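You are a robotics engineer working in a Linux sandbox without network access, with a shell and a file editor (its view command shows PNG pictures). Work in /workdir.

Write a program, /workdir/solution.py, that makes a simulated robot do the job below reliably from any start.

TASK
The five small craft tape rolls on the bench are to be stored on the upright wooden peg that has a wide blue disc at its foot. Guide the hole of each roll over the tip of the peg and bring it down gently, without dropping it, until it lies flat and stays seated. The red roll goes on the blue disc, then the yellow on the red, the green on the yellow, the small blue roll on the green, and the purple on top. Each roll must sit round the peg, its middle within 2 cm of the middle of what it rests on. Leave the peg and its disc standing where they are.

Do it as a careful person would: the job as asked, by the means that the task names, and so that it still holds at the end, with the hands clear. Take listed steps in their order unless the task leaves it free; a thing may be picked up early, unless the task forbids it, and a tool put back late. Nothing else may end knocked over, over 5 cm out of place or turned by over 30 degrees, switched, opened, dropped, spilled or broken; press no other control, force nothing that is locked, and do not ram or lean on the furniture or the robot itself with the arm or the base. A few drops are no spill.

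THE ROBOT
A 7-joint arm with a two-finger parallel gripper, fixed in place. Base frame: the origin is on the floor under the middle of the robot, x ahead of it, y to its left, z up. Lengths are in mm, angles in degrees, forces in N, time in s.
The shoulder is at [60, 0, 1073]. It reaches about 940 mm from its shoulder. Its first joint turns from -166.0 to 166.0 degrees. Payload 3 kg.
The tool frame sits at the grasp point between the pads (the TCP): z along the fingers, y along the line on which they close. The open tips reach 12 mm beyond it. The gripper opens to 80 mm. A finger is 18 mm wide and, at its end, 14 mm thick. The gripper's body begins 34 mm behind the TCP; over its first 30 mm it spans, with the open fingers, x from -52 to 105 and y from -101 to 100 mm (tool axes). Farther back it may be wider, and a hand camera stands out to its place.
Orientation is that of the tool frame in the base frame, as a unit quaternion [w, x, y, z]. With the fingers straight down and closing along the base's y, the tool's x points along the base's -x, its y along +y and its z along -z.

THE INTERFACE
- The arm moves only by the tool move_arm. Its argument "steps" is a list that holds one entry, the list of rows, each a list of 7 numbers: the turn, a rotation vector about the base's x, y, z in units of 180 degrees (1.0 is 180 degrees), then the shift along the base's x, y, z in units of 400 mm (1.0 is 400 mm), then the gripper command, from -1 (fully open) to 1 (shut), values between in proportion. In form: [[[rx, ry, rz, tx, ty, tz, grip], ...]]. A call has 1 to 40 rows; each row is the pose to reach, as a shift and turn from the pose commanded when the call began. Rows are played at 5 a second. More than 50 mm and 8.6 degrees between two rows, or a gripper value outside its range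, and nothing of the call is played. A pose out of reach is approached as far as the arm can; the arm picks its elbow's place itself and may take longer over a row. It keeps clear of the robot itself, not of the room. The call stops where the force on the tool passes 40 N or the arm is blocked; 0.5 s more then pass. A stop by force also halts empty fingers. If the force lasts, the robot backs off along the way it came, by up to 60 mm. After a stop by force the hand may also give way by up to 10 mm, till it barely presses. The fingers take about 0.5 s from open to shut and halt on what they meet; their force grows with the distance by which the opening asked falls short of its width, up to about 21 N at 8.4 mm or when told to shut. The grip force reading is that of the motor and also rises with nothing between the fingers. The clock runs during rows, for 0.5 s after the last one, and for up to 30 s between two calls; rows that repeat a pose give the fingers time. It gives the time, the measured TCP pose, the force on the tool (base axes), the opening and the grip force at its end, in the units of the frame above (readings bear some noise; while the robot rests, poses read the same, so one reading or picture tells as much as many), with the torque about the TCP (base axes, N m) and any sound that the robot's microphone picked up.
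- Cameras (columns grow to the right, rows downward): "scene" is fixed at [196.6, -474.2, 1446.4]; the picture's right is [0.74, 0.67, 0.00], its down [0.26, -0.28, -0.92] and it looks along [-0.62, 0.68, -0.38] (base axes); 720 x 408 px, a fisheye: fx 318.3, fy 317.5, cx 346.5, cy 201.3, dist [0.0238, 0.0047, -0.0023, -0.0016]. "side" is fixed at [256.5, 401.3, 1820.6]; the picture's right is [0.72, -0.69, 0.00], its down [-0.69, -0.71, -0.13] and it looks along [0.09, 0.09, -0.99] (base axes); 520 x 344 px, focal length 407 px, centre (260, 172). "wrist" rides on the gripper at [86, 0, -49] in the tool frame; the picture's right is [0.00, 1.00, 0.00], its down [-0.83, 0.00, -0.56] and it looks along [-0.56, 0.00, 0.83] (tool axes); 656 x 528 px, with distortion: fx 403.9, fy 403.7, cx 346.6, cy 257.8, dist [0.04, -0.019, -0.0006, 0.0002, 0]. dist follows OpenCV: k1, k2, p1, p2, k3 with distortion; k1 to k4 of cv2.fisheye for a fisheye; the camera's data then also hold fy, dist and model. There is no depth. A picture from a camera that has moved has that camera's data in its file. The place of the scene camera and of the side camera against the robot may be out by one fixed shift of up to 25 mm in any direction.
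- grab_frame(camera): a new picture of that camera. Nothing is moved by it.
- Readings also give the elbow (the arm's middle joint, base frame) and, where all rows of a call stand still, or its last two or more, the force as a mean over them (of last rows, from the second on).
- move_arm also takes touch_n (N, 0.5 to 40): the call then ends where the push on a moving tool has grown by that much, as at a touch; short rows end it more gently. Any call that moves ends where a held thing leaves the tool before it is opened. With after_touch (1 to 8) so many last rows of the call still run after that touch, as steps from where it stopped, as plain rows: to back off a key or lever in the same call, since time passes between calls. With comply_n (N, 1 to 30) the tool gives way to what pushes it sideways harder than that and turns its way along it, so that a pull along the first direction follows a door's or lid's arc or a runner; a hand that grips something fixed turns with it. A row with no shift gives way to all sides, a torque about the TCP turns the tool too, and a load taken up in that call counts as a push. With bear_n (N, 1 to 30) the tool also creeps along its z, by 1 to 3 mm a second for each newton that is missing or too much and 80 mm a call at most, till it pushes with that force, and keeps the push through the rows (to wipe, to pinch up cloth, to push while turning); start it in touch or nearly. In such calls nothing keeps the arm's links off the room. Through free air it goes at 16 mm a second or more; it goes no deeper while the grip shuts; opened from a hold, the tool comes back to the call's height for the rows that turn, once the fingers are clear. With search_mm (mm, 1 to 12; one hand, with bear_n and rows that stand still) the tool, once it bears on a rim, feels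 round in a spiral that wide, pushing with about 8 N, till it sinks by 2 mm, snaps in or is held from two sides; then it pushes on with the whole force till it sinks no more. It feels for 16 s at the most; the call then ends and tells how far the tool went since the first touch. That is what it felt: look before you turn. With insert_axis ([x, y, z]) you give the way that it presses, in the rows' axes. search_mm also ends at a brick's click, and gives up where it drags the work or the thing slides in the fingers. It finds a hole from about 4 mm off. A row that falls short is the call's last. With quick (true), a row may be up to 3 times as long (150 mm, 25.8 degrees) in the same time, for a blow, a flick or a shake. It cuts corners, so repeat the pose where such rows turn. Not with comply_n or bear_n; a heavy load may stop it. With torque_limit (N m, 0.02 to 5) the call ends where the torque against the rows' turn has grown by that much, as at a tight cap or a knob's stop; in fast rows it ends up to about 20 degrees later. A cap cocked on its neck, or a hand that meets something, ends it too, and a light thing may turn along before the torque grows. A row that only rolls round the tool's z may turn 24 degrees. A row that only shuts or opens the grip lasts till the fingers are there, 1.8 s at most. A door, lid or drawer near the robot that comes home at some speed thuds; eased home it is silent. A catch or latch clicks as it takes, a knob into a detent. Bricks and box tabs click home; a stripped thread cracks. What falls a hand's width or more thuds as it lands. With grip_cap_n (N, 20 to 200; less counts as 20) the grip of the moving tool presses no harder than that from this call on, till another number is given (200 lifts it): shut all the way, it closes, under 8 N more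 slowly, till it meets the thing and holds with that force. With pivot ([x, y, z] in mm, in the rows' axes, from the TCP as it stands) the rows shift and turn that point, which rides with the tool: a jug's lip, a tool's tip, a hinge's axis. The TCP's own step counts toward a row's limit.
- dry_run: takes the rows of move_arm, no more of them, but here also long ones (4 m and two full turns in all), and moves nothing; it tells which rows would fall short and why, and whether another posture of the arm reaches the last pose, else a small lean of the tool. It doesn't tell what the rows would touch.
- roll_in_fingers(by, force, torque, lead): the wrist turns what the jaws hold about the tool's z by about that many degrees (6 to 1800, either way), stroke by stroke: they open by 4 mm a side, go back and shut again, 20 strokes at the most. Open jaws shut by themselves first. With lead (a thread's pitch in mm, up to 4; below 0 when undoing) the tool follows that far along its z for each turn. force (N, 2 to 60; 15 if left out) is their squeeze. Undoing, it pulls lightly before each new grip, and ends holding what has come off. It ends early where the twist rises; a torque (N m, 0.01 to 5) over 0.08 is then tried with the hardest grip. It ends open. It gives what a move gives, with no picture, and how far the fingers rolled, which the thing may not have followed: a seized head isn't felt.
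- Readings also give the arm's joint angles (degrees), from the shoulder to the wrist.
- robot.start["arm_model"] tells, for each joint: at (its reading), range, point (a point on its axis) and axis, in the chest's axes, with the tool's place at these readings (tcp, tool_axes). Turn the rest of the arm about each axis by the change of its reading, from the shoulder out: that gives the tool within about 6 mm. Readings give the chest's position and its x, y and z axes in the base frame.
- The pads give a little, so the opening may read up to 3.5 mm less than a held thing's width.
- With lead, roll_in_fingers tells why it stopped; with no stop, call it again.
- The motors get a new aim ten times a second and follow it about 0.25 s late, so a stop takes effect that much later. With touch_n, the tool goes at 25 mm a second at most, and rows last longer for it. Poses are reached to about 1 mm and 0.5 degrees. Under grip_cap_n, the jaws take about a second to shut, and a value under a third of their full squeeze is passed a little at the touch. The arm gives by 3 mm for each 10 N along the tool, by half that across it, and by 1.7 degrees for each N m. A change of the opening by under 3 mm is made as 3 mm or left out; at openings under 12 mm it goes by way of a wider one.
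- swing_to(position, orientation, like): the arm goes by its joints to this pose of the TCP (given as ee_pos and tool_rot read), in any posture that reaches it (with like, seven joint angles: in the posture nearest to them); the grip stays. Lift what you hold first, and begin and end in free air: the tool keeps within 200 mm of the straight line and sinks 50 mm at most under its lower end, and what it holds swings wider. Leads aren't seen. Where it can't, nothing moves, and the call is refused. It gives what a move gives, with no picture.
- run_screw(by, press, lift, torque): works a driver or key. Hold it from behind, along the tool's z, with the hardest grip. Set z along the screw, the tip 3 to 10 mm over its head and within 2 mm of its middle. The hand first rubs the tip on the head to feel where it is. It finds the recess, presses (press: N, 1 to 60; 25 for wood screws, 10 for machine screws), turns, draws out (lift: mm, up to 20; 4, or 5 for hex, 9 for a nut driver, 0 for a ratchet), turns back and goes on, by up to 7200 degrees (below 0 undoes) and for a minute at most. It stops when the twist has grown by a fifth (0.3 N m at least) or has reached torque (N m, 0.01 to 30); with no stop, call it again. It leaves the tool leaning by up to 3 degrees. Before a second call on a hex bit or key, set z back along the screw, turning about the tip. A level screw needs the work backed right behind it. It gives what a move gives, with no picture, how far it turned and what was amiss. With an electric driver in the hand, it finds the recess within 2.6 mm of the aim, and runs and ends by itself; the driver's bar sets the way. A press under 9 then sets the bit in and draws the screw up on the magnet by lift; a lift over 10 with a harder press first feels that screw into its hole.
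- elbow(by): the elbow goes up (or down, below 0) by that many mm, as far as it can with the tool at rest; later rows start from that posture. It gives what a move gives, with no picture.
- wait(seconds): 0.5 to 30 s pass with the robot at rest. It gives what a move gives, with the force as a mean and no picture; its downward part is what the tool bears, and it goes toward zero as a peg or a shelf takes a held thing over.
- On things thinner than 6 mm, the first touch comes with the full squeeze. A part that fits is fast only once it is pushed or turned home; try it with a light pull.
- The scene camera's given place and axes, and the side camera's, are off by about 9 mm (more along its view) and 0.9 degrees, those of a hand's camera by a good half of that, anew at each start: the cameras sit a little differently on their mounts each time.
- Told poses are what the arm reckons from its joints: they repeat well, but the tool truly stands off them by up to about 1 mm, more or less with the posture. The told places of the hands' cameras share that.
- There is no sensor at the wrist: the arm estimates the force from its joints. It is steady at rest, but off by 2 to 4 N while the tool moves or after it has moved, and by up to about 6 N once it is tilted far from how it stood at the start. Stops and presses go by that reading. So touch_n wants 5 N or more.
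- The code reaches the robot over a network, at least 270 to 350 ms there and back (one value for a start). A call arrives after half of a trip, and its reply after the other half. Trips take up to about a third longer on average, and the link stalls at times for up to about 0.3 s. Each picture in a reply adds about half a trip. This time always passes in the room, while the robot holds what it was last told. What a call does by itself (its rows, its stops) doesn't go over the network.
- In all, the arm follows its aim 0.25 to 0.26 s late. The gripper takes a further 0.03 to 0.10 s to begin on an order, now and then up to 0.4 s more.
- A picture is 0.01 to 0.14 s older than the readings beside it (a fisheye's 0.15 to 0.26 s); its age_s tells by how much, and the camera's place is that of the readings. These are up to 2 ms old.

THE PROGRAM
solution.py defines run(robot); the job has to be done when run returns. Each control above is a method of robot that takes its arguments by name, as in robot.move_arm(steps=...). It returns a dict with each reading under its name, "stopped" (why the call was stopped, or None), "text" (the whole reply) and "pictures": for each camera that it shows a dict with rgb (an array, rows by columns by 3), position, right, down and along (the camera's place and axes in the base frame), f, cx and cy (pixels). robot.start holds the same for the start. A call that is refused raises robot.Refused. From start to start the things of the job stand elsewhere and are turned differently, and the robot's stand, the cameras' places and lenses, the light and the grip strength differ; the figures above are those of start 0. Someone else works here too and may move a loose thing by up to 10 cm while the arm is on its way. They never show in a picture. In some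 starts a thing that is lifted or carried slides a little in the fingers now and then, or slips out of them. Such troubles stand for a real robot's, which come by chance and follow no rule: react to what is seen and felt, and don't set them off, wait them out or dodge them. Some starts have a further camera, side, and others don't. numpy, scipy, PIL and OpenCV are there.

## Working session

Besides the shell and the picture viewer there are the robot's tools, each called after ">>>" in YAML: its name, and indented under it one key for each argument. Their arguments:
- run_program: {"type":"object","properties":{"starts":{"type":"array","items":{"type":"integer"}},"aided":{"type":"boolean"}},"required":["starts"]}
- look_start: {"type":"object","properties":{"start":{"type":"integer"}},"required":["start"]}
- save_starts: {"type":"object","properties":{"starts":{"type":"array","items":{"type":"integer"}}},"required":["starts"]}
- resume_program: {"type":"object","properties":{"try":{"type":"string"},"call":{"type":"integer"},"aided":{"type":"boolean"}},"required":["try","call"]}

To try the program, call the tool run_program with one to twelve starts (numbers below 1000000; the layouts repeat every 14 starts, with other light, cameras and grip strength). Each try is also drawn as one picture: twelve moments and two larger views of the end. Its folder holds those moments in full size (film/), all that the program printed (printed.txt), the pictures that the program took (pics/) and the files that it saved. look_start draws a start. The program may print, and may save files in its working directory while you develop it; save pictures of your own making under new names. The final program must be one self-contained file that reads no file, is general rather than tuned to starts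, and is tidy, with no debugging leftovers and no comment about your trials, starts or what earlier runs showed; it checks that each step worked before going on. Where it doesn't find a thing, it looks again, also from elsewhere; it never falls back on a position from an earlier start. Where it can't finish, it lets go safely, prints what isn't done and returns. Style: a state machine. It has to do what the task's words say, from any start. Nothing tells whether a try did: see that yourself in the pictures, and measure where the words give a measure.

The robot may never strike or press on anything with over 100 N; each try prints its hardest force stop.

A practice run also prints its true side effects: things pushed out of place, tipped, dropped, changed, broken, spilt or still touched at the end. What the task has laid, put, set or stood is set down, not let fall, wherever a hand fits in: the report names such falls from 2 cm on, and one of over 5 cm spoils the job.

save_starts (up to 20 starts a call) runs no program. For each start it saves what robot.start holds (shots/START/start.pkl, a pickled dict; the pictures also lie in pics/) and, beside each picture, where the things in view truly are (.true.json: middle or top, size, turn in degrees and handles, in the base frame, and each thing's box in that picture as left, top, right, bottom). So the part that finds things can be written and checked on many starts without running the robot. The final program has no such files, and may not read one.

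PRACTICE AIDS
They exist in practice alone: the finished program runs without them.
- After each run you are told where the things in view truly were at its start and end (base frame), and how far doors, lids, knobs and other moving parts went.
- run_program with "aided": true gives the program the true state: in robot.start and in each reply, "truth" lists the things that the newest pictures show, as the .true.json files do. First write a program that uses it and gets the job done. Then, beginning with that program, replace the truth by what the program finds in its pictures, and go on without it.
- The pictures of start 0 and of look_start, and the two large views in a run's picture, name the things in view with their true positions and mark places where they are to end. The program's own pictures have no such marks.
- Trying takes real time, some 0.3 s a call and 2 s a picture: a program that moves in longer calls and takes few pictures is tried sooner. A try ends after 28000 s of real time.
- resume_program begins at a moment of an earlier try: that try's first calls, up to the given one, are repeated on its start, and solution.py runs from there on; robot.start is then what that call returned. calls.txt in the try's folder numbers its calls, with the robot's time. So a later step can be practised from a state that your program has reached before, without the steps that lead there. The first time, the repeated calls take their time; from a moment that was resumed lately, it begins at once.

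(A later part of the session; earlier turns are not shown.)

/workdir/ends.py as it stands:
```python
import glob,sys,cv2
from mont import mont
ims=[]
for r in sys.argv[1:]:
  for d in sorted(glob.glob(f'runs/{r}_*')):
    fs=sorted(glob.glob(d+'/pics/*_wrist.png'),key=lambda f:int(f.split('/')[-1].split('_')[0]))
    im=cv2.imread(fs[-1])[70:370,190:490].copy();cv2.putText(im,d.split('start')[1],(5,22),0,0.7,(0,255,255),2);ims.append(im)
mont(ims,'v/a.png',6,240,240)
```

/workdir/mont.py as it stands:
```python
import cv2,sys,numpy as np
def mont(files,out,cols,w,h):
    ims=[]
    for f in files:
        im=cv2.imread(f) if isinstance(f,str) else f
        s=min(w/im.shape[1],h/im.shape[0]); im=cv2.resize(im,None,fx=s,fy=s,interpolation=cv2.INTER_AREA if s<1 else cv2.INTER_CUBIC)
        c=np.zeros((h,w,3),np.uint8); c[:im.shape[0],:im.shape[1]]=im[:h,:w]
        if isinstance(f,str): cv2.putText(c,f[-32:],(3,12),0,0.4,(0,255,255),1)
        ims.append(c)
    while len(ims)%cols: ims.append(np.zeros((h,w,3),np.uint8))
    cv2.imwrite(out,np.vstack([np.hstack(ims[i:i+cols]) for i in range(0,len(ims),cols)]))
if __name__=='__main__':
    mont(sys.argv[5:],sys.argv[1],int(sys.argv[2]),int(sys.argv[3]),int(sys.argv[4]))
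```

>>> run_program:
  starts: [200,201,202,203,204,205,206,207,208,209,210,211]
  aided: false

```text
start 200: the program ran to its end; ended at 297 s after 123 calls; force stops 0; side effects: none; picture: runs/032_start200/film.png
truly, at the start (base frame, mm): craft tape roll middle [366.0, 397.0, 908.0], turned 106.0 degrees; blue ring middle [467.0, 566.0, 924.0], turned -135.0 degrees; craft tape roll middle [278.0, 593.0, 908.0], turned 56.0 degrees; craft tape roll middle [551.0, 369.0, 908.0], turned -28.0 degrees; craft tape roll middle [397.0, 646.0, 908.0], turned 72.0 degrees; craft tape roll middle [624.0, 430.0, 908.0], turned -118.0 degrees; stacking rings middle [467.0, 566.0, 967.0], turned -135.0 degrees
truly, at the end (base frame, mm): craft tape roll middle [467.0, 566.0, 942.0], turned 177.0 degrees; blue ring middle [467.0, 566.0, 924.0], turned -135.0 degrees; craft tape roll middle [467.0, 566.0, 957.0], turned 25.0 degrees; craft tape roll middle [467.0, 566.0, 972.0], turned 0.0 degrees; craft tape roll middle [467.0, 565.0, 987.0], turned 69.0 degrees; craft tape roll middle [466.0, 565.0, 1002.0], turned -116.0 degrees; stacking rings middle [467.0, 566.0, 967.0], turned -135.0 degrees; embossing roller pattern flap middle [189.0, 797.0, 938.0], turned to -0.0 degrees (shut 0.0, open 110.0); embossing roller platform middle [191.0, 799.0, 929.0], slid to 0.0 (shut 0.0, open 220.0); blue paint dish middle [587.0, 658.0, 906.0], turned -135.0 degrees; embossing roller crank middle [282.0, 863.0, 959.0], turned to 0.0 degrees (shut 0.0, open 840.0); embossing roller middle [269.0, 877.0, 945.0], turned -45.0 degrees; flat paint brush middle [596.0, 806.0, 987.0], turned -133.0 degrees; brush pot middle [580.0, 820.0, 948.0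], turned -135.0 degrees; badge blank middle [587.0, 248.0, 902.0], turned -45.0 degrees
truly, parts that move: embossing roller pattern flap turns from 0 (shut) to 110 (open) degrees: -0 at the start, -0 to -0 on the way, -0 at the end; embossing roller platform slides from 0 (shut) to 220 (open) mm: 0 at the start, 0 to 0 on the way, 0 at the end; badge press lever turns from 0 (shut) to 60 (open) degrees: -0 at the start, -0 to -0 on the way, -0 at the end; badge press die slides from 0 (shut) to 80 (open) mm: 0 at the start, 0 to 0 on the way, 0 at the end; badge press ram slides from 0 (shut) to 25 (open) mm: -0 at the start, -0 to -0 on the way, -0 at the end; embossing roller crank turns from 0 (shut) to 840 (open) degrees: 0 at the start, 0 to 0 on the way, 0 at the end; comb binder comb lever turns from 0 (shut) to 50 (open) degrees: 0 at the start, 0 to 0 on the way, 0 at the end; binding chest second drawer slides from 0 (shut) to 432 (open) mm: 0 at the start, 0 to 0 on the way, 0 at the end
Done: all five rolls are on the peg.

start 201: the program ran to its end; ended at 312 s after 132 calls; force stops 0; side effects: none; picture: runs/032_start201/film.png
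truly, at the start (base frame, mm): craft tape roll middle [438.0, 523.0, 908.0], turned -119.0 degrees; blue ring middle [511.0, 592.0, 924.0], turned -135.0 degrees; craft tape roll middle [259.0, 616.0, 908.0], turned 176.0 degrees; craft tape roll middle [469.0, 450.0, 907.0], turned 82.0 degrees; craft tape roll middle [476.0, 698.0, 908.0], turned -151.0 degrees; craft tape roll middle [606.0, 550.0, 908.0], turned -53.0 degrees; badge blank middle [551.0, 354.0, 902.0], turned -45.0 degrees; badge press die middle [805.0, 377.0, 922.0], slid to 0.0 (shut 0.0, open 80.0)
truly, at the end (base frame, mm): craft tape roll middle [512.0, 592.0, 942.0], turned -116.0 degrees; blue ring middle [511.0, 592.0, 924.0], turned -135.0 degrees; craft tape roll middle [512.0, 593.0, 957.0], turned 16.0 degrees; craft tape roll middle [512.0, 591.0, 972.0], turned 96.0 degrees; craft tape roll middle [511.0, 592.0, 987.0], turned -153.0 degrees; craft tape roll middle [512.0, 592.0, 1002.0], turned -55.0 degrees; badge blank middle [551.0, 354.0, 902.0], turned -45.0 degrees; stacking rings middle [511.0, 592.0, 967.0], turned -135.0 degrees; blue paint dish middle [631.0, 684.0, 906.0], turned -135.0 degrees; badge press die middle [805.0, 377.0, 922.0], slid to 0.0 (shut 0.0, open 80.0); badge press lever middle [866.0, 412.0, 1144.0], turned to -0.0 degrees (shut 0.0, open 60.0); badge press ram middle [865.0, 436.0, 965.0], slid to 0.0 (shut 0.0, open 25.0); badge press middle [847.0, 419.0, 975.0], turned -45.0 degrees; comb binder comb lever middle [924.0, 370.0, 1018.0], turned to 0.0 degrees (shut 0.0, open 50.0); flat paint brush middle [640.0, 832.0, 987.0], turned -133.0 degrees; acrylic paint bottle middle [779.0, 768.0, 947.0], turned -36.0 degrees
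truly, parts that move: badge press die slides from 0 (shut) to 80 (open) mm: 0 at the start, 0 to 0 on the way, 0 at the end; badge press lever turns from 0 (shut) to 60 (open) degrees: -0 at the start, -0 to -0 on the way, -0 at the end; embossing roller pattern flap turns from 0 (shut) to 110 (open) degrees: -0 at the start, -0 to -0 on the way, -0 at the end; embossing roller platform slides from 0 (shut) to 220 (open) mm: 0 at the start, 0 to 0 on the way, 0 at the end; badge press ram slides from 0 (shut) to 25 (open) mm: 0 at the start, 0 to 0 on the way, 0 at the end; embossing roller crank turns from 0 (shut) to 840 (open) degrees: 0 at the start, 0 to 0 on the way, 0 at the end; comb binder comb lever turns from 0 (shut) to 50 (open) degrees: 0 at the start, 0 to 0 on the way, 0 at the end
Done: all five rolls are on the peg.

start 202: the program ran to its end; ended at 305 s after 130 calls; force stops 0; side effects: none; picture: runs/032_start202/film.png
truly, at the start (base frame, mm): craft tape roll middle [405.0, 460.0, 907.0], turned 82.0 degrees; blue ring middle [549.0, 554.0, 924.0], turned -135.0 degrees; craft tape roll middle [400.0, 575.0, 908.0], turned 43.0 degrees; craft tape roll middle [515.0, 421.0, 908.0], turned 40.0 degrees; craft tape roll middle [354.0, 698.0, 908.0], turned 44.0 degrees; craft tape roll middle [648.0, 441.0, 907.0], turned -135.0 degrees
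truly, at the end (base frame, mm): craft tape roll middle [550.0, 553.0, 942.0], turned 118.0 degrees; blue ring middle [549.0, 554.0, 924.0], turned -135.0 degrees; craft tape roll middle [550.0, 554.0, 957.0], turned 17.0 degrees; craft tape roll middle [549.0, 554.0, 972.0], turned 26.0 degrees; craft tape roll middle [549.0, 553.0, 987.0], turned 35.0 degrees; craft tape roll middle [548.0, 554.0, 1002.0], turned -124.0 degrees; badge blank middle [587.0, 318.0, 902.0], turned -45.0 degrees; stacking rings middle [549.0, 554.0, 967.0], turned -135.0 degrees; blue paint dish middle [670.0, 646.0, 906.0], turned -135.0 degrees; badge press die middle [844.0, 339.0, 922.0], slid to 0.0 (shut 0.0, open 80.0); badge press lever middle [904.0, 374.0, 1144.0], turned to -0.0 degrees (shut 0.0, open 60.0); badge press ram middle [903.0, 398.0, 965.0], slid to 0.0 (shut 0.0, open 25.0); badge press middle [885.0, 380.0, 975.0], turned -45.0 degrees; flat paint brush middle [679.0, 794.0, 987.0], turned -133.0 degrees; comb binder comb lever middle [959.0, 334.0, 1018.0], turned to 0.0 degrees (shut 0.0, open 50.0); acrylic paint bottle middle [817.0, 730.0, 947.0], turned -36.0 degrees
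truly, parts that move: badge press lever turns from 0 (shut) to 60 (open) degrees: -0 at the start, -0 to -0 on the way, -0 at the end; embossing roller pattern flap turns from 0 (shut) to 110 (open) degrees: -0 at the start, -0 to -0 on the way, -0 at the end; embossing roller platform slides from 0 (shut) to 220 (open) mm: 0 at the start, 0 to 0 on the way, 0 at the end; embossing roller crank turns from 0 (shut) to 840 (open) degrees: 0 at the start, 0 to 0 on the way, 0 at the end; badge press die slides from 0 (shut) to 80 (open) mm: 0 at the start, 0 to 0 on the way, 0 at the end; badge press ram slides from 0 (shut) to 25 (open) mm: 0 at the start, 0 to 0 on the way, 0 at the end; binding chest second drawer slides from 0 (shut) to 432 (open) mm: 0 at the start, 0 to 0 on the way, 0 at the end; comb binder comb lever turns from 0 (shut) to 50 (open) degrees: 0 at the start, 0 to 0 on the way, 0 at the end
Done: all five rolls are on the peg.

start 203: the program ran to its end; ended at 328 s after 140 calls; force stops 0; side effects: none; picture: runs/032_start203/film.png
truly, at the start (base frame, mm): craft tape roll middle [358.0, 423.0, 907.0], turned 76.0 degrees; blue ring middle [431.0, 601.0, 924.0], turned -135.0 degrees; craft tape roll middle [226.0, 586.0, 908.0], turned 67.0 degrees; craft tape roll middle [491.0, 378.0, 907.0], turned 14.0 degrees; craft tape roll middle [289.0, 733.0, 908.0], turned -143.0 degrees; craft tape roll middle [556.0, 530.0, 907.0], turned 88.0 degrees
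truly, at the end (base frame, mm): craft tape roll middle [432.0, 601.0, 942.0], turned 139.0 degrees; blue ring middle [431.0, 601.0, 924.0], turned -135.0 degrees; craft tape roll middle [431.0, 602.0, 957.0], turned 36.0 degrees; craft tape roll middle [432.0, 602.0, 972.0], turned 56.0 degrees; craft tape roll middle [431.0, 601.0, 987.0], turned -142.0 degrees; craft tape roll middle [431.0, 601.0, 1002.0], turned 95.0 degrees; stacking rings middle [431.0, 601.0, 967.0], turned -135.0 degrees; badge blank middle [552.0, 283.0, 902.0], turned -45.0 degrees; blue paint dish middle [552.0, 693.0, 906.0], turned -135.0 degrees; badge press die middle [725.0, 386.0, 922.0], slid to 0.0 (shut 0.0, open 80.0); badge press lever middle [786.0, 421.0, 1144.0], turned to -0.0 degrees (shut 0.0, open 60.0); badge press ram middle [785.0, 445.0, 965.0], slid to -0.0 (shut 0.0, open 25.0); badge press middle [767.0, 428.0, 975.0], turned -45.0 degrees; flat paint brush middle [561.0, 841.0, 987.0], turned -133.0 degrees; acrylic paint bottle middle [775.0, 700.0, 947.0], turned -17.0 degrees; acrylic paint bottle middle [699.0, 777.0, 947.0], turned -36.0 degrees
truly, parts that move: badge press lever turns from 0 (shut) to 60 (open) degrees: -0 at the start, -0 to -0 on the way, -0 at the end; badge press die slides from 0 (shut) to 80 (open) mm: 0 at the start, 0 to 0 on the way, 0 at the end; badge press ram slides from 0 (shut) to 25 (open) mm: -0 at the start, -0 to -0 on the way, -0 at the end; embossing roller pattern flap turns from 0 (shut) to 110 (open) degrees: -0 at the start, -0 to -0 on the way, -0 at the end; embossing roller platform slides from 0 (shut) to 220 (open) mm: 0 at the start, 0 to 0 on the way, 0 at the end; embossing roller crank turns from 0 (shut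) to 840 (open) degrees: 0 at the start, 0 to 0 on the way, 0 at the end; binding chest top drawer slides from 0 (shut) to 432 (open) mm: 0 at the start, 0 to 0 on the way, 0 at the end; comb binder comb lever turns from 0 (shut) to 50 (open) degrees: 0 at the start, 0 to 0 on the way, 0 at the end
Done: all five rolls are on the peg.

start 204: the program ran to its end; ended at 313 s after 128 calls; force stops 0; side effects: none; picture: runs/032_start204/film.png
truly, at the start (base frame, mm): craft tape roll middle [339.0, 581.0, 908.0], turned 168.0 degrees; blue ring middle [431.0, 672.0, 924.0], turned -135.0 degrees; craft tape roll middle [211.0, 650.0, 908.0], turned 172.0 degrees; craft tape roll middle [386.0, 529.0, 907.0], turned -60.0 degrees; craft tape roll middle [310.0, 687.0, 908.0], turned -130.0 degrees; craft tape roll middle [587.0, 622.0, 908.0], turned -163.0 degrees; badge blank middle [551.0, 354.0, 902.0], turned -45.0 degrees; badge press lever middle [786.0, 492.0, 1144.0], turned to -0.0 degrees (shut 0.0, open 60.0); badge press die middle [725.0, 457.0, 922.0], slid to 0.0 (shut 0.0, open 80.0)
truly, at the end (base frame, mm): craft tape roll middle [432.0, 672.0, 942.0], turned 169.0 degrees; blue ring middle [431.0, 672.0, 924.0], turned -135.0 degrees; craft tape roll middle [431.0, 673.0, 957.0], turned 56.0 degrees; craft tape roll middle [432.0, 672.0, 972.0], turned 143.0 degrees; craft tape roll middle [432.0, 672.0, 987.0], turned -159.0 degrees; craft tape roll middle [431.0, 672.0, 1002.0], turned -126.0 degrees; stacking rings middle [431.0, 672.0, 967.0], turned -135.0 degrees; badge blank middle [551.0, 354.0, 902.0], turned -45.0 degrees; blue paint dish middle [551.0, 764.0, 906.0], turned -135.0 degrees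; badge press die middle [725.0, 457.0, 922.0], slid to 0.0 (shut 0.0, open 80.0); badge press lever middle [786.0, 492.0, 1144.0], turned to -0.0 degrees (shut 0.0, open 60.0); badge press ram middle [785.0, 516.0, 965.0], slid to -0.0 (shut 0.0, open 25.0); badge press middle [767.0, 499.0, 975.0], turned -45.0 degrees; flat paint brush middle [561.0, 912.0, 987.0], turned -133.0 degrees; acrylic paint bottle middle [775.0, 771.0, 947.0], turned -17.0 degrees; acrylic paint bottle middle [699.0, 848.0, 947.0], turned -36.0 degrees
truly, parts that move: badge press lever turns from 0 (shut) to 60 (open) degrees: -0 at the start, -0 to -0 on the way, -0 at the end; badge press die slides from 0 (shut) to 80 (open) mm: 0 at the start, 0 to 0 on the way, 0 at the end; badge press ram slides from 0 (shut) to 25 (open) mm: -0 at the start, -0 to -0 on the way, -0 at the end; embossing roller pattern flap turns from 0 (shut) to 110 (open) degrees: -0 at the start, -0 to -0 on the way, -0 at the end; embossing roller platform slides from 0 (shut) to 220 (open) mm: 0 at the start, 0 to 0 on the way, 0 at the end; embossing roller crank turns from 0 (shut) to 840 (open) degrees: 0 at the start, 0 to 0 on the way, 0 at the end; comb binder comb lever turns from 0 (shut) to 50 (open) degrees: 0 at the start, 0 to 0 on the way, 0 at the end
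Done: all five rolls are on the peg.

start 205: the program ran to its end; ended at 270 s after 115 calls; force stops 0; side effects: none; picture: runs/032_start205/film.png
truly, at the start (base frame, mm): craft tape roll middle [481.0, 467.0, 908.0], turned -27.0 degrees; blue ring middle [502.0, 601.0, 924.0], turned -135.0 degrees; craft tape roll middle [351.0, 556.0, 908.0], turned -3.0 degrees; craft tape roll middle [510.0, 335.0, 907.0], turned 81.0 degrees; craft tape roll middle [387.0, 661.0, 908.0], turned -58.0 degrees; craft tape roll middle [583.0, 417.0, 907.0], turned -98.0 degrees; embossing roller pattern flap middle [224.0, 832.0, 938.0], turned to -0.0 degrees (shut 0.0, open 110.0); embossing roller platform middle [226.0, 834.0, 929.0], slid to 0.0 (shut 0.0, open 220.0); stacking rings middle [502.0, 601.0, 967.0], turned -135.0 degrees
truly, at the end (base frame, mm): craft tape roll middle [501.0, 602.0, 942.0], turned -27.0 degrees; blue ring middle [502.0, 601.0, 924.0], turned -135.0 degrees; craft tape roll middle [501.0, 601.0, 957.0], turned -62.0 degrees; craft tape roll middle [502.0, 602.0, 972.0], turned 153.0 degrees; craft tape roll middle [502.0, 602.0, 987.0], turned -108.0 degrees; craft tape roll middle [502.0, 601.0, 1002.0], turned -72.0 degrees; stacking rings middle [502.0, 601.0, 967.0], turned -135.0 degrees; embossing roller pattern flap middle [224.0, 832.0, 938.0], turned to -0.0 degrees (shut 0.0, open 110.0); embossing roller platform middle [226.0, 834.0, 929.0], slid to 0.0 (shut 0.0, open 220.0); blue paint dish middle [622.0, 693.0, 906.0], turned -135.0 degrees; embossing roller crank middle [317.0, 899.0, 959.0], turned to 0.0 degrees (shut 0.0, open 840.0); embossing roller middle [304.0, 912.0, 945.0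], turned -45.0 degrees; flat paint brush middle [631.0, 841.0, 987.0], turned -133.0 degrees; brush pot middle [615.0, 856.0, 948.0], turned -135.0 degrees; badge blank middle [622.0, 283.0, 902.0], turned -45.0 degrees
truly, parts that move: embossing roller pattern flap turns from 0 (shut) to 110 (open) degrees: -0 at the start, -0 to -0 on the way, -0 at the end; embossing roller platform slides from 0 (shut) to 220 (open) mm: 0 at the start, 0 to 0 on the way, 0 at the end; badge press lever turns from 0 (shut) to 60 (open) degrees: -0 at the start, -0 to -0 on the way, -0 at the end; badge press die slides from 0 (shut) to 80 (open) mm: 0 at the start, 0 to 0 on the way, 0 at the end; badge press ram slides from 0 (shut) to 25 (open) mm: -0 at the start, -0 to -0 on the way, -0 at the end; embossing roller crank turns from 0 (shut) to 840 (open) degrees: 0 at the start, 0 to 0 on the way, 0 at the end
Done: all five rolls are on the peg.

start 206: the program ran to its end; ended at 300 s after 127 calls; force stops 0; side effects: none; picture: runs/032_start206/film.png
truly, at the start (base frame, mm): craft tape roll middle [525.0, 194.0, 908.0], turned -99.0 degrees; blue ring middle [680.0, 120.0, 924.0], turned 180.0 degrees; craft tape roll middle [472.0, 310.0, 908.0], turned -102.0 degrees; craft tape roll middle [548.0, 77.0, 907.0], turned 96.0 degrees; craft tape roll middle [642.0, 283.0, 908.0], turned 152.0 degrees; craft tape roll middle [611.0, 0.0, 908.0], turned -88.0 degrees
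truly, at the end (base frame, mm): craft tape roll middle [680.0, 120.0, 942.0], turned 4.0 degrees; blue ring middle [680.0, 120.0, 924.0], turned 180.0 degrees; craft tape roll middle [680.0, 121.0, 957.0], turned -137.0 degrees; craft tape roll middle [680.0, 121.0, 972.0], turned 123.0 degrees; craft tape roll middle [681.0, 121.0, 987.0], turned 152.0 degrees; craft tape roll middle [680.0, 120.0, 1002.0], turned -87.0 degrees; stacking rings middle [680.0, 120.0, 967.0], turned 180.0 degrees; badge blank middle [540.0, -190.0, 902.0], turned -90.0 degrees; blue paint dish middle [830.0, 100.0, 906.0], turned 180.0 degrees; badge press die middle [736.0, -240.0, 922.0], slid to 0.0 (shut 0.0, open 80.0); badge press lever middle [804.0, -258.0, 1144.0], turned to -0.0 degrees (shut 0.0, open 60.0); badge press ram middle [820.0, -240.0, 965.0], slid to -0.0 (shut 0.0, open 25.0); badge press middle [795.0, -240.0, 975.0], turned -90.0 degrees; flat paint brush middle [941.0, 198.0, 987.0], turned -178.0 degrees; acrylic paint bottle middle [993.0, -54.0, 947.0], turned -62.0 degrees; acrylic paint bottle middle [994.0, 55.0, 947.0], turned -81.0 degrees
truly, parts that move: embossing roller pattern flap turns from 0 (shut) to 110 (open) degrees: -0 at the start, -0 to -0 on the way, -0 at the end; embossing roller platform slides from 0 (shut) to 220 (open) mm: 0 at the start, 0 to 0 on the way, 0 at the end; embossing roller crank turns from 0 (shut) to 840 (open) degrees: 0 at the start, 0 to 0 on the way, 0 at the end; badge press lever turns from 0 (shut) to 60 (open) degrees: -0 at the start, -0 to -0 on the way, -0 at the end; badge press die slides from 0 (shut) to 80 (open) mm: 0 at the start, 0 to 0 on the way, 0 at the end; badge press ram slides from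 0 (shut) to 25 (open) mm: -0 at the start, -0 to -0 on the way, -0 at the end; comb binder comb lever turns from 0 (shut) to 50 (open) degrees: 0 at the start, 0 to 0 on the way, 0 at the end
Done: all five rolls are on the peg.

start 207: the program ran to its end; ended at 294 s after 124 calls; force stops 0; side effects: none; picture: runs/032_start207/film.png
truly, at the start (base frame, mm): craft tape roll middle [358.0, 495.0, 908.0], turned 179.0 degrees; blue ring middle [474.0, 559.0, 924.0], turned -135.0 degrees; craft tape roll middle [228.0, 542.0, 908.0], turned 152.0 degrees; craft tape roll middle [450.0, 406.0, 907.0], turned 111.0 degrees; craft tape roll middle [250.0, 659.0, 908.0], turned 46.0 degrees; craft tape roll middle [515.0, 462.0, 907.0], turned -152.0 degrees; badge blank middle [516.0, 318.0, 902.0], turned -45.0 degrees; stacking rings middle [474.0, 559.0, 967.0], turned -135.0 degrees; badge press lever middle [829.0, 379.0, 1144.0], turned to -0.0 degrees (shut 0.0, open 60.0); badge press die middle [768.0, 344.0, 922.0], slid to 0.0 (shut 0.0, open 80.0)
truly, at the end (base frame, mm): craft tape roll middle [473.0, 559.0, 942.0], turned 179.0 degrees; blue ring middle [474.0, 559.0, 924.0], turned -135.0 degrees; craft tape roll middle [474.0, 559.0, 957.0], turned -12.0 degrees; craft tape roll middle [473.0, 559.0, 972.0], turned 109.0 degrees; craft tape roll middle [473.0, 559.0, 987.0], turned 25.0 degrees; craft tape roll middle [474.0, 559.0, 1002.0], turned -154.0 degrees; badge blank middle [516.0, 318.0, 902.0], turned -45.0 degrees; stacking rings middle [474.0, 559.0, 967.0], turned -135.0 degrees; blue paint dish middle [594.0, 651.0, 906.0], turned -135.0 degrees; badge press die middle [768.0, 344.0, 922.0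], slid to 0.0 (shut 0.0, open 80.0); badge press lever middle [829.0, 379.0, 1144.0], turned to -0.0 degrees (shut 0.0, open 60.0); badge press ram middle [827.0, 403.0, 965.0], slid to 0.0 (shut 0.0, open 25.0); badge press middle [810.0, 386.0, 975.0], turned -45.0 degrees; comb binder comb lever middle [888.0, 335.0, 1018.0], turned to 0.0 degrees (shut 0.0, open 50.0); flat paint brush middle [603.0, 799.0, 987.0], turned -133.0 degrees; binding chest top drawer middle [747.0, 294.0, 779.0], slid to 0.0 (shut 0.0, open 432.0)
truly, parts that move: badge press lever turns from 0 (shut) to 60 (open) degrees: -0 at the start, -0 to -0 on the way, -0 at the end; badge press die slides from 0 (shut) to 80 (open) mm: 0 at the start, 0 to 0 on the way, 0 at the end; badge press ram slides from 0 (shut) to 25 (open) mm: 0 at the start, 0 to 0 on the way, 0 at the end; embossing roller pattern flap turns from 0 (shut) to 110 (open) degrees: -0 at the start, -0 to -0 on the way, -0 at the end; embossing roller platform slides from 0 (shut) to 220 (open) mm: 0 at the start, 0 to 0 on the way, 0 at the end; embossing roller crank turns from 0 (shut) to 840 (open) degrees: 0 at the start, 0 to 0 on the way, 0 at the end; comb binder comb lever turns from 0 (shut) to 50 (open) degrees: 0 at the start, 0 to 0 on the way, 0 at the end; binding chest top drawer slides from 0 (shut) to 432 (open) mm: 0 at the start, 0 to 0 on the way, 0 at the end
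Done: all five rolls are on the peg.

start 208: the program ran to its end; ended at 262 s after 112 calls; force stops 0; side effects: none; picture: runs/032_start208/film.png
truly, at the start (base frame, mm): craft tape roll middle [342.0, 412.0, 908.0], turned -52.0 degrees; blue ring middle [509.0, 523.0, 924.0], turned -135.0 degrees; craft tape roll middle [279.0, 476.0, 908.0], turned -171.0 degrees; craft tape roll middle [423.0, 330.0, 907.0], turned 21.0 degrees; craft tape roll middle [298.0, 641.0, 908.0], turned 71.0 degrees; craft tape roll middle [416.0, 453.0, 907.0], turned -67.0 degrees; badge blank middle [552.0, 283.0, 902.0], turned -45.0 degrees; stacking rings middle [509.0, 523.0, 967.0], turned -135.0 degrees
truly, at the end (base frame, mm): craft tape roll middle [510.0, 523.0, 942.0], turned 27.0 degrees; blue ring middle [509.0, 523.0, 924.0], turned -135.0 degrees; craft tape roll middle [510.0, 523.0, 957.0], turned -112.0 degrees; craft tape roll middle [510.0, 523.0, 972.0], turned 83.0 degrees; craft tape roll middle [508.0, 524.0, 987.0], turned 40.0 degrees; craft tape roll middle [510.0, 523.0, 1002.0], turned -65.0 degrees; badge blank middle [552.0, 283.0, 902.0], turned -45.0 degrees; stacking rings middle [509.0, 523.0, 967.0], turned -135.0 degrees; blue paint dish middle [629.0, 615.0, 906.0], turned -135.0 degrees; badge press die middle [803.0, 308.0, 922.0], slid to 0.0 (shut 0.0, open 80.0); badge press lever middle [864.0, 344.0, 1144.0], turned to -0.0 degrees (shut 0.0, open 60.0); badge press ram middle [863.0, 368.0, 965.0], slid to 0.0 (shut 0.0, open 25.0); badge press middle [845.0, 350.0, 975.0], turned -45.0 degrees; flat paint brush middle [638.0, 763.0, 987.0], turned -133.0 degrees; comb binder comb lever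 middle [924.0, 299.0, 1018.0], turned to 0.0 degrees (shut 0.0, open 50.0); acrylic paint bottle middle [777.0, 699.0, 947.0], turned -36.0 degrees
truly, parts that move: badge press lever turns from 0 (shut) to 60 (open) degrees: -0 at the start, -0 to -0 on the way, -0 at the end; embossing roller pattern flap turns from 0 (shut) to 110 (open) degrees: -0 at the start, -0 to -0 on the way, -0 at the end; embossing roller platform slides from 0 (shut) to 220 (open) mm: 0 at the start, 0 to 0 on the way, 0 at the end; embossing roller crank turns from 0 (shut) to 840 (open) degrees: 0 at the start, 0 to 0 on the way, 0 at the end; badge press die slides from 0 (shut) to 80 (open) mm: 0 at the start, 0 to 0 on the way, 0 at the end; badge press ram slides from 0 (shut) to 25 (open) mm: 0 at the start, 0 to 0 on the way, 0 at the end; comb binder comb lever turns from 0 (shut) to 50 (open) degrees: 0 at the start, 0 to 0 on the way, 0 at the end
Done: all five rolls are on the peg.

start 209: the program ran to its end; ended at 276 s after 118 calls; force stops 0; side effects: none; picture: runs/032_start209/film.png
truly, at the start (base frame, mm): craft tape roll middle [394.0, 548.0, 907.0], turned 24.0 degrees; blue ring middle [467.0, 636.0, 924.0], turned -135.0 degrees; craft tape roll middle [281.0, 657.0, 908.0], turned -126.0 degrees; craft tape roll middle [513.0, 397.0, 907.0], turned -130.0 degrees; craft tape roll middle [383.0, 704.0, 908.0], turned 78.0 degrees; craft tape roll middle [612.0, 533.0, 907.0], turned -15.0 degrees
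truly, at the end (base frame, mm): craft tape roll middle [466.0, 637.0, 942.0], turned 7.0 degrees; blue ring middle [467.0, 637.0, 924.0], turned -135.0 degrees; craft tape roll middle [466.0, 637.0, 957.0], turned -144.0 degrees; craft tape roll middle [467.0, 637.0, 972.0], turned -99.0 degrees; craft tape roll middle [467.0, 637.0, 987.0], turned 55.0 degrees; craft tape roll middle [466.0, 637.0, 1002.0], turned -11.0 degrees; stacking rings middle [467.0, 636.0, 967.0], turned -135.0 degrees; embossing roller pattern flap middle [189.0, 868.0, 938.0], turned to -0.0 degrees (shut 0.0, open 110.0); embossing roller platform middle [191.0, 870.0, 929.0], slid to 0.0 (shut 0.0, open 220.0); blue paint dish middle [587.0, 728.0, 906.0], turned -135.0 degrees; embossing roller crank middle [282.0, 934.0, 959.0], turned to 0.0 degrees (shut 0.0, open 840.0); embossing roller middle [269.0, 948.0, 945.0], turned -45.0 degrees; flat paint brush middle [596.0, 876.0, 987.0], turned -133.0 degrees; brush pot middle [580.0, 891.0, 948.0], turned -135.0 degrees; badge blank middle [587.0, 318.0, 902.0], turned -45.0 degrees
truly, parts that move: badge press lever turns from 0 (shut) to 60 (open) degrees: -0 at the start, -0 to -0 on the way, -0 at the end; badge press die slides from 0 (shut) to 80 (open) mm: 0 at the start, 0 to 0 on the way, 0 at the end; badge press ram slides from 0 (shut) to 25 (open) mm: -0 at the start, -0 to -0 on the way, -0 at the end; embossing roller pattern flap turns from 0 (shut) to 110 (open) degrees: -0 at the start, -0 to -0 on the way, -0 at the end; embossing roller platform slides from 0 (shut) to 220 (open) mm: 0 at the start, 0 to 0 on the way, 0 at the end; embossing roller crank turns from 0 (shut) to 840 (open) degrees: 0 at the start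, 0 to 0 on the way, 0 at the end
Done: all five rolls are on the peg.

start 210: the program ran to its end; ended at 439 s after 174 calls; force stops 0; side effects: none; picture: runs/032_start210/film.png
truly, at the start (base frame, mm): craft tape roll middle [350.0, 562.0, 908.0], turned 145.0 degrees; blue ring middle [467.0, 636.0, 924.0], turned -135.0 degrees; craft tape roll middle [294.0, 703.0, 908.0], turned -53.0 degrees; craft tape roll middle [432.0, 375.0, 908.0], turned 150.0 degrees; craft tape roll middle [471.0, 767.0, 908.0], turned -139.0 degrees; craft tape roll middle [513.0, 519.0, 908.0], turned -107.0 degrees
truly, at the end (base frame, mm): craft tape roll middle [468.0, 637.0, 942.0], turned 30.0 degrees; blue ring middle [467.0, 636.0, 924.0], turned -135.0 degrees; craft tape roll middle [467.0, 637.0, 957.0], turned 168.0 degrees; craft tape roll middle [467.0, 637.0, 972.0], turned -163.0 degrees; craft tape roll middle [467.0, 637.0, 987.0], turned -133.0 degrees; craft tape roll middle [467.0, 636.0, 1002.0], turned -73.0 degrees; stacking rings middle [467.0, 636.0, 967.0], turned -135.0 degrees; badge blank middle [587.0, 318.0, 902.0], turned -45.0 degrees; blue paint dish middle [587.0, 728.0, 906.0], turned -135.0 degrees; badge press die middle [761.0, 421.0, 922.0], slid to 0.0 (shut 0.0, open 80.0); badge press lever middle [822.0, 457.0, 1144.0], turned to -0.0 degrees (shut 0.0, open 60.0); badge press ram middle [820.0, 481.0, 965.0], slid to -0.0 (shut 0.0, open 25.0); badge press middle [803.0, 463.0, 975.0], turned -45.0 degrees; flat paint brush middle [596.0, 876.0, 987.0], turned -133.0 degrees; acrylic paint bottle middle [811.0, 735.0, 947.0], turned -17.0 degrees; acrylic paint bottle middle [735.0, 812.0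, 947.0], turned -36.0 degrees
truly, parts that move: badge press lever turns from 0 (shut) to 60 (open) degrees: -0 at the start, -0 to -0 on the way, -0 at the end; badge press die slides from 0 (shut) to 80 (open) mm: 0 at the start, 0 to 0 on the way, 0 at the end; badge press ram slides from 0 (shut) to 25 (open) mm: -0 at the start, -0 to -0 on the way, -0 at the end; embossing roller pattern flap turns from 0 (shut) to 110 (open) degrees: -0 at the start, -0 to -0 on the way, -0 at the end; embossing roller platform slides from 0 (shut) to 220 (open) mm: 0 at the start, 0 to 0 on the way, 0 at the end; embossing roller crank turns from 0 (shut) to 840 (open) degrees: 0 at the start, 0 to 0 on the way, 0 at the end; binding chest top drawer slides from 0 (shut) to 432 (open) mm: 0 at the start, 0 to 0 on the way, 0 at the end
Done: all five rolls are on the peg.

start 211: the program ran to its end; ended at 321 s after 141 calls; force stops 0; side effects: none; picture: runs/032_start211/film.png
truly, at the start (base frame, mm): craft tape roll middle [485.0, 480.0, 908.0], turned 33.0 degrees; blue ring middle [549.0, 554.0, 924.0], turned -135.0 degrees; craft tape roll middle [363.0, 577.0, 908.0], turned 162.0 degrees; craft tape roll middle [430.0, 379.0, 907.0], turned 171.0 degrees; craft tape roll middle [551.0, 699.0, 908.0], turned 75.0 degrees; craft tape roll middle [648.0, 441.0, 907.0], turned -135.0 degrees
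truly, at the end (base frame, mm): craft tape roll middle [548.0, 554.0, 942.0], turned 33.0 degrees; blue ring middle [549.0, 555.0, 924.0], turned -135.0 degrees; craft tape roll middle [548.0, 555.0, 957.0], turned 138.0 degrees; craft tape roll middle [550.0, 555.0, 972.0], turned -151.0 degrees; craft tape roll middle [550.0, 554.0, 987.0], turned 74.0 degrees; craft tape roll middle [547.0, 556.0, 1002.0], turned -123.0 degrees; badge blank middle [587.0, 318.0, 902.0], turned -45.0 degrees; stacking rings middle [549.0, 554.0, 967.0], turned -135.0 degrees; blue paint dish middle [669.0, 646.0, 906.0], turned -135.0 degrees; badge press die middle [843.0, 340.0, 922.0], slid to 0.0 (shut 0.0, open 80.0); badge press lever middle [903.0, 375.0, 1144.0], turned to -0.0 degrees (shut 0.0, open 60.0); badge press ram middle [902.0, 399.0, 965.0], slid to 0.0 (shut 0.0, open 25.0); badge press middle [885.0, 381.0, 975.0], turned -45.0 degrees; flat paint brush middle [678.0, 794.0, 987.0], turned -133.0 degrees; comb binder comb lever middle [959.0, 335.0, 1018.0], turned to 0.0 degrees (shut 0.0, open 50.0); acrylic paint bottle middle [817.0, 731.0, 947.0], turned -36.0 degrees
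truly, parts that move: badge press lever turns from 0 (shut) to 60 (open) degrees: -0 at the start, -0 to -0 on the way, -0 at the end; badge press die slides from 0 (shut) to 80 (open) mm: 0 at the start, 0 to 0 on the way, 0 at the end; embossing roller pattern flap turns from 0 (shut) to 110 (open) degrees: -0 at the start, -0 to -0 on the way, -0 at the end; badge press ram slides from 0 (shut) to 25 (open) mm: 0 at the start, 0 to 0 on the way, 0 at the end; comb binder comb lever turns from 0 (shut) to 50 (open) degrees: 0 at the start, 0 to 0 on the way, 0 at the end; embossing roller platform slides from 0 (shut) to 220 (open) mm: 0 at the start, 0 to 0 on the way, 0 at the end; embossing roller crank turns from 0 (shut) to 840 (open) degrees: 0 at the start, 0 to 0 on the way, 0 at the end
Done: all five rolls are on the peg.
```

>>> run_program:
  starts: [212,213]
  aided: false

```text
start 212: the program ran to its end; ended at 290 s after 125 calls; force stops 0; side effects: none; picture: runs/033_start212/film.png
truly, at the start (base frame, mm): craft tape roll middle [310.0, 527.0, 908.0], turned 38.0 degrees; blue ring middle [431.0, 672.0, 924.0], turned -135.0 degrees; craft tape roll middle [359.0, 610.0, 908.0], turned 47.0 degrees; craft tape roll middle [479.0, 546.0, 907.0], turned -44.0 degrees; craft tape roll middle [267.0, 796.0, 908.0], turned -80.0 degrees; craft tape roll middle [584.0, 602.0, 908.0], turned -179.0 degrees; stacking rings middle [431.0, 672.0, 967.0], turned -135.0 degrees; badge blank middle [552.0, 354.0, 902.0], turned -45.0 degrees; embossing roller pattern flap middle [154.0, 903.0, 938.0], turned to -0.0 degrees (shut 0.0, open 110.0)
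truly, at the end (base frame, mm): craft tape roll middle [431.0, 672.0, 942.0], turned -106.0 degrees; blue ring middle [431.0, 672.0, 924.0], turned -135.0 degrees; craft tape roll middle [432.0, 672.0, 957.0], turned 50.0 degrees; craft tape roll middle [432.0, 672.0, 972.0], turned -70.0 degrees; craft tape roll middle [431.0, 673.0, 987.0], turned -79.0 degrees; craft tape roll middle [431.0, 673.0, 1002.0], turned 168.0 degrees; stacking rings middle [431.0, 672.0, 967.0], turned -135.0 degrees; blue paint dish middle [552.0, 764.0, 906.0], turned -135.0 degrees; embossing roller pattern flap middle [154.0, 903.0, 938.0], turned to -0.0 degrees (shut 0.0, open 110.0); embossing roller platform middle [156.0, 905.0, 929.0], slid to 0.0 (shut 0.0, open 220.0); embossing roller crank middle [247.0, 969.0, 959.0], turned to 0.0 degrees (shut 0.0, open 840.0); embossing roller middle [233.0, 983.0, 945.0], turned -45.0 degrees; flat paint brush middle [561.0, 912.0, 987.0], turned -133.0 degrees; brush pot middle [544.0, 926.0, 948.0], turned -135.0 degrees; badge blank middle [552.0, 354.0, 902.0], turned -45.0 degrees
truly, parts that move: embossing roller pattern flap turns from 0 (shut) to 110 (open) degrees: -0 at the start, -0 to -0 on the way, -0 at the end; badge press lever turns from 0 (shut) to 60 (open) degrees: -0 at the start, -0 to -0 on the way, -0 at the end; badge press die slides from 0 (shut) to 80 (open) mm: 0 at the start, 0 to 0 on the way, 0 at the end; badge press ram slides from 0 (shut) to 25 (open) mm: -0 at the start, -0 to -0 on the way, -0 at the end; embossing roller platform slides from 0 (shut) to 220 (open) mm: 0 at the start, 0 to 0 on the way, 0 at the end; embossing roller crank turns from 0 (shut) to 840 (open) degrees: 0 at the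 start, 0 to 0 on the way, 0 at the end
Done: all five rolls are on the peg.

start 213: the program ran to its end; ended at 305 s after 130 calls; force stops 0; side effects: none; picture: runs/033_start213/film.png
truly, at the start (base frame, mm): craft tape roll middle [225.0, 468.0, 908.0], turned 37.0 degrees; blue ring middle [396.0, 566.0, 924.0], turned -135.0 degrees; craft tape roll middle [255.0, 538.0, 908.0], turned -113.0 degrees; craft tape roll middle [334.0, 485.0, 907.0], turned -172.0 degrees; craft tape roll middle [285.0, 619.0, 908.0], turned 78.0 degrees; craft tape roll middle [504.0, 411.0, 907.0], turned 95.0 degrees; embossing roller pattern flap middle [118.0, 797.0, 938.0], turned to -0.0 degrees (shut 0.0, open 110.0); embossing roller platform middle [120.0, 799.0, 929.0], slid to 0.0 (shut 0.0, open 220.0); stacking rings middle [396.0, 566.0, 967.0], turned -135.0 degrees; embossing roller crank middle [212.0, 863.0, 959.0], turned to 0.0 degrees (shut 0.0, open 840.0)
truly, at the end (base frame, mm): craft tape roll middle [396.0, 566.0, 942.0], turned -44.0 degrees; blue ring middle [396.0, 566.0, 924.0], turned -135.0 degrees; craft tape roll middle [397.0, 567.0, 957.0], turned -104.0 degrees; craft tape roll middle [397.0, 566.0, 972.0], turned 172.0 degrees; craft tape roll middle [396.0, 566.0, 987.0], turned 53.0 degrees; craft tape roll middle [396.0, 566.0, 1002.0], turned 116.0 degrees; stacking rings middle [396.0, 566.0, 967.0], turned -135.0 degrees; embossing roller pattern flap middle [118.0, 797.0, 938.0], turned to -0.0 degrees (shut 0.0, open 110.0); blue paint dish middle [516.0, 658.0, 906.0], turned -135.0 degrees; embossing roller platform middle [120.0, 799.0, 929.0], slid to 0.0 (shut 0.0, open 220.0);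 embossing roller crank middle [212.0, 863.0, 959.0], turned to 0.0 degrees (shut 0.0, open 840.0); embossing roller middle [198.0, 877.0, 945.0], turned -45.0 degrees; flat paint brush middle [525.0, 806.0, 987.0], turned -133.0 degrees; brush pot middle [509.0, 820.0, 948.0], turned -135.0 degrees; badge blank middle [516.0, 247.0, 902.0], turned -45.0 degrees
truly, parts that move: embossing roller pattern flap turns from 0 (shut) to 110 (open) degrees: -0 at the start, -0 to -0 on the way, -0 at the end; embossing roller platform slides from 0 (shut) to 220 (open) mm: 0 at the start, 0 to 0 on the way, 0 at the end; embossing roller crank turns from 0 (shut) to 840 (open) degrees: 0 at the start, 0 to 0 on the way, 0 at the end; badge press lever turns from 0 (shut) to 60 (open) degrees: -0 at the start, -0 to -0 on the way, -0 at the end; badge press ram slides from 0 (shut) to 25 (open) mm: -0 at the start, -0 to -0 on the way, -0 at the end; badge press die slides from 0 (shut) to 80 (open) mm: 0 at the start, 0 to 0 on the way, 0 at the end
Done: all five rolls are on the peg.
```

```bash
cd /workdir && sed -i 's/,6,240,240/,7,220,220/' ends.py && python3 ends.py 032 033 && md5sum solution.py runs/033_start213/solution.py && python3 - <<'E'
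import glob,cv2
from mont import mont
d='runs/032_start210'
ns=[int(l.split()[0]) for l in open(d+'/calls.txt') if 'grab' in l]
fs=sorted(glob.glob(d+'/pics/*_wrist.png'),key=lambda f:int(f.split('/')[-1].split('_')[0]))[1:]
ims=[]
for n,f in zip(ns,fs):
    im=cv2.imread(f);cv2.putText(im,str(n),(5,50),0,1.8,(0,255,255),4);ims.append(im)
mont(ims[5:],'v/b.png',8,205,165)
E
```

```text
c6a35548e0d4830b0743215765984fc9  solution.py
c6a35548e0d4830b0743215765984fc9  runs/033_start213/solution.py
```

View /workdir/v/a.png

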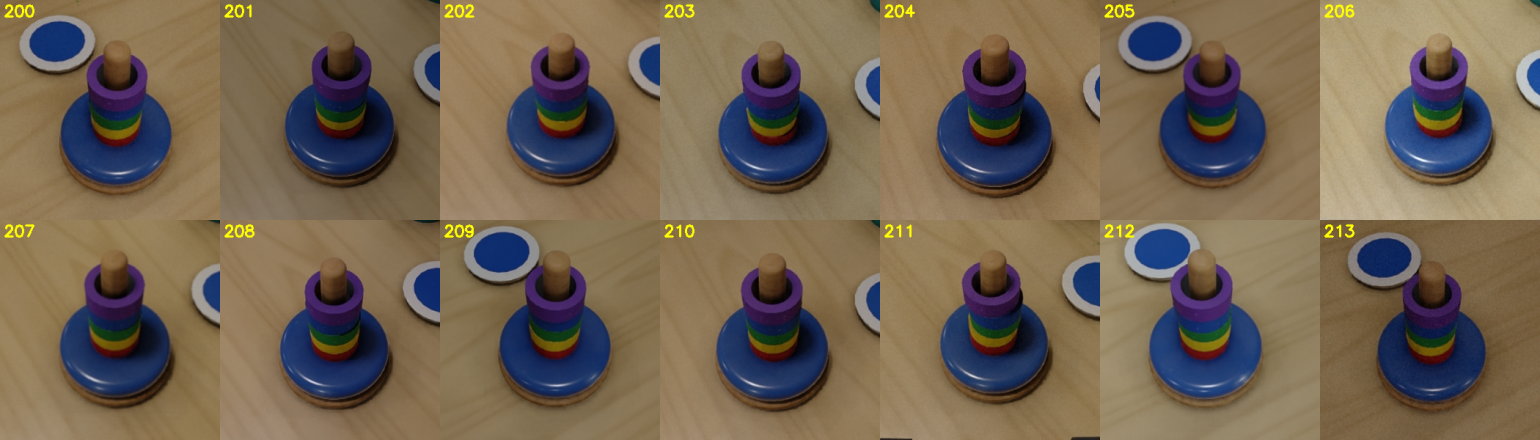

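View /workdir/v/b.png

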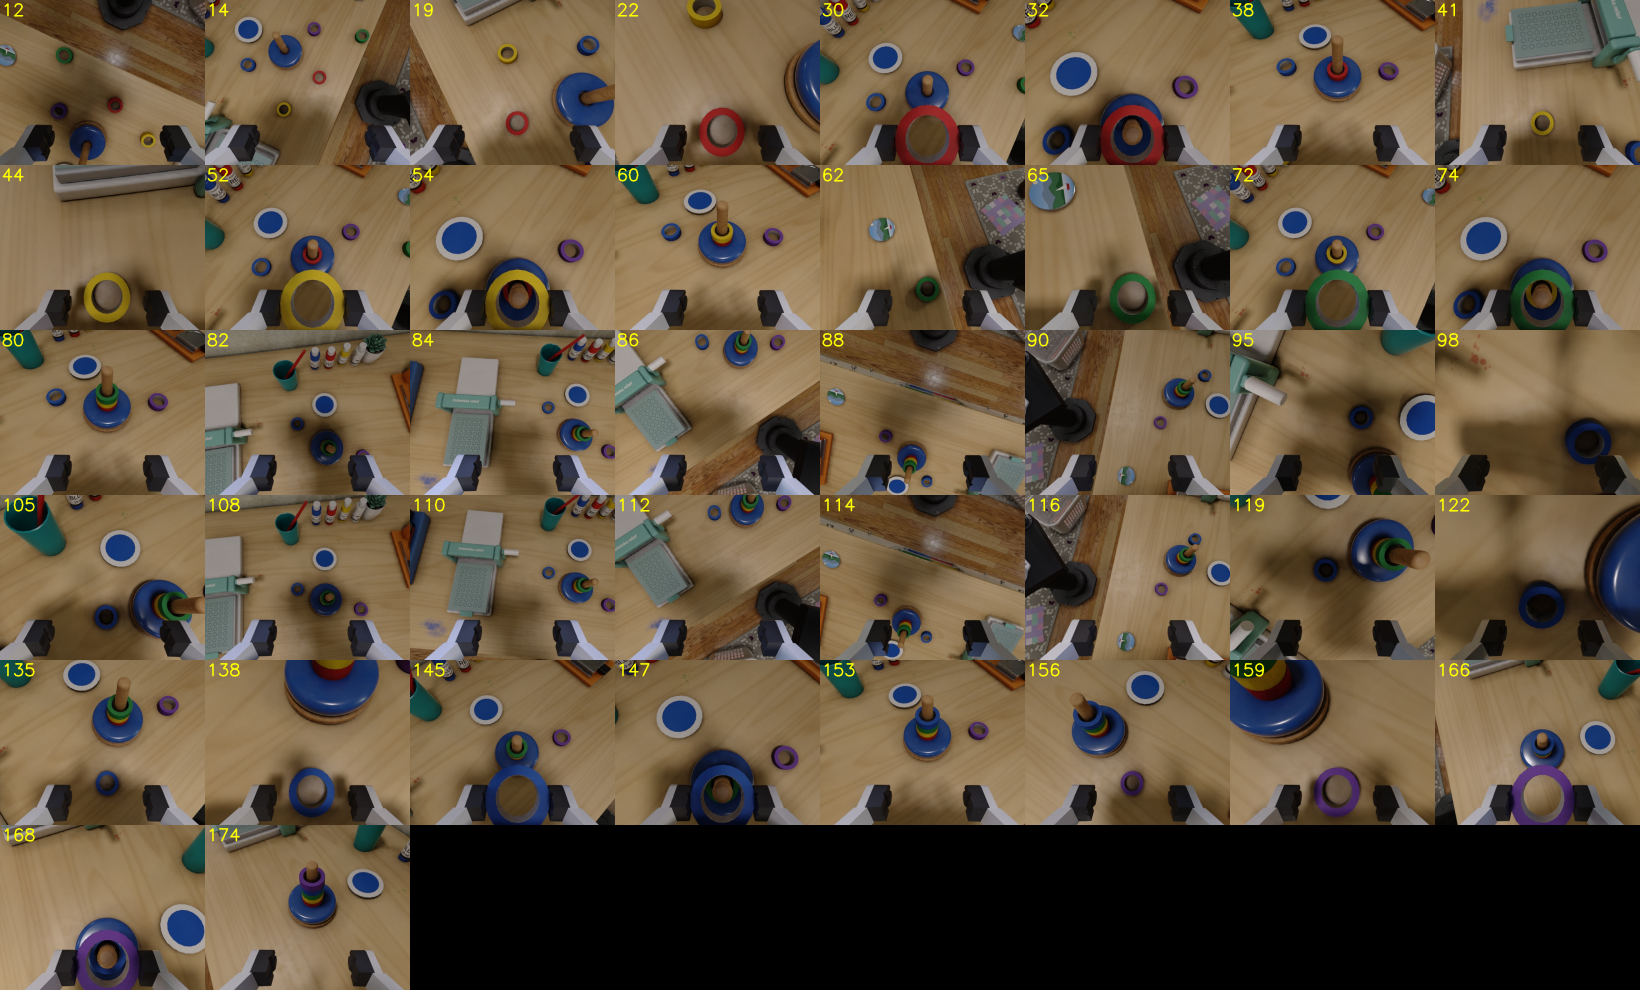

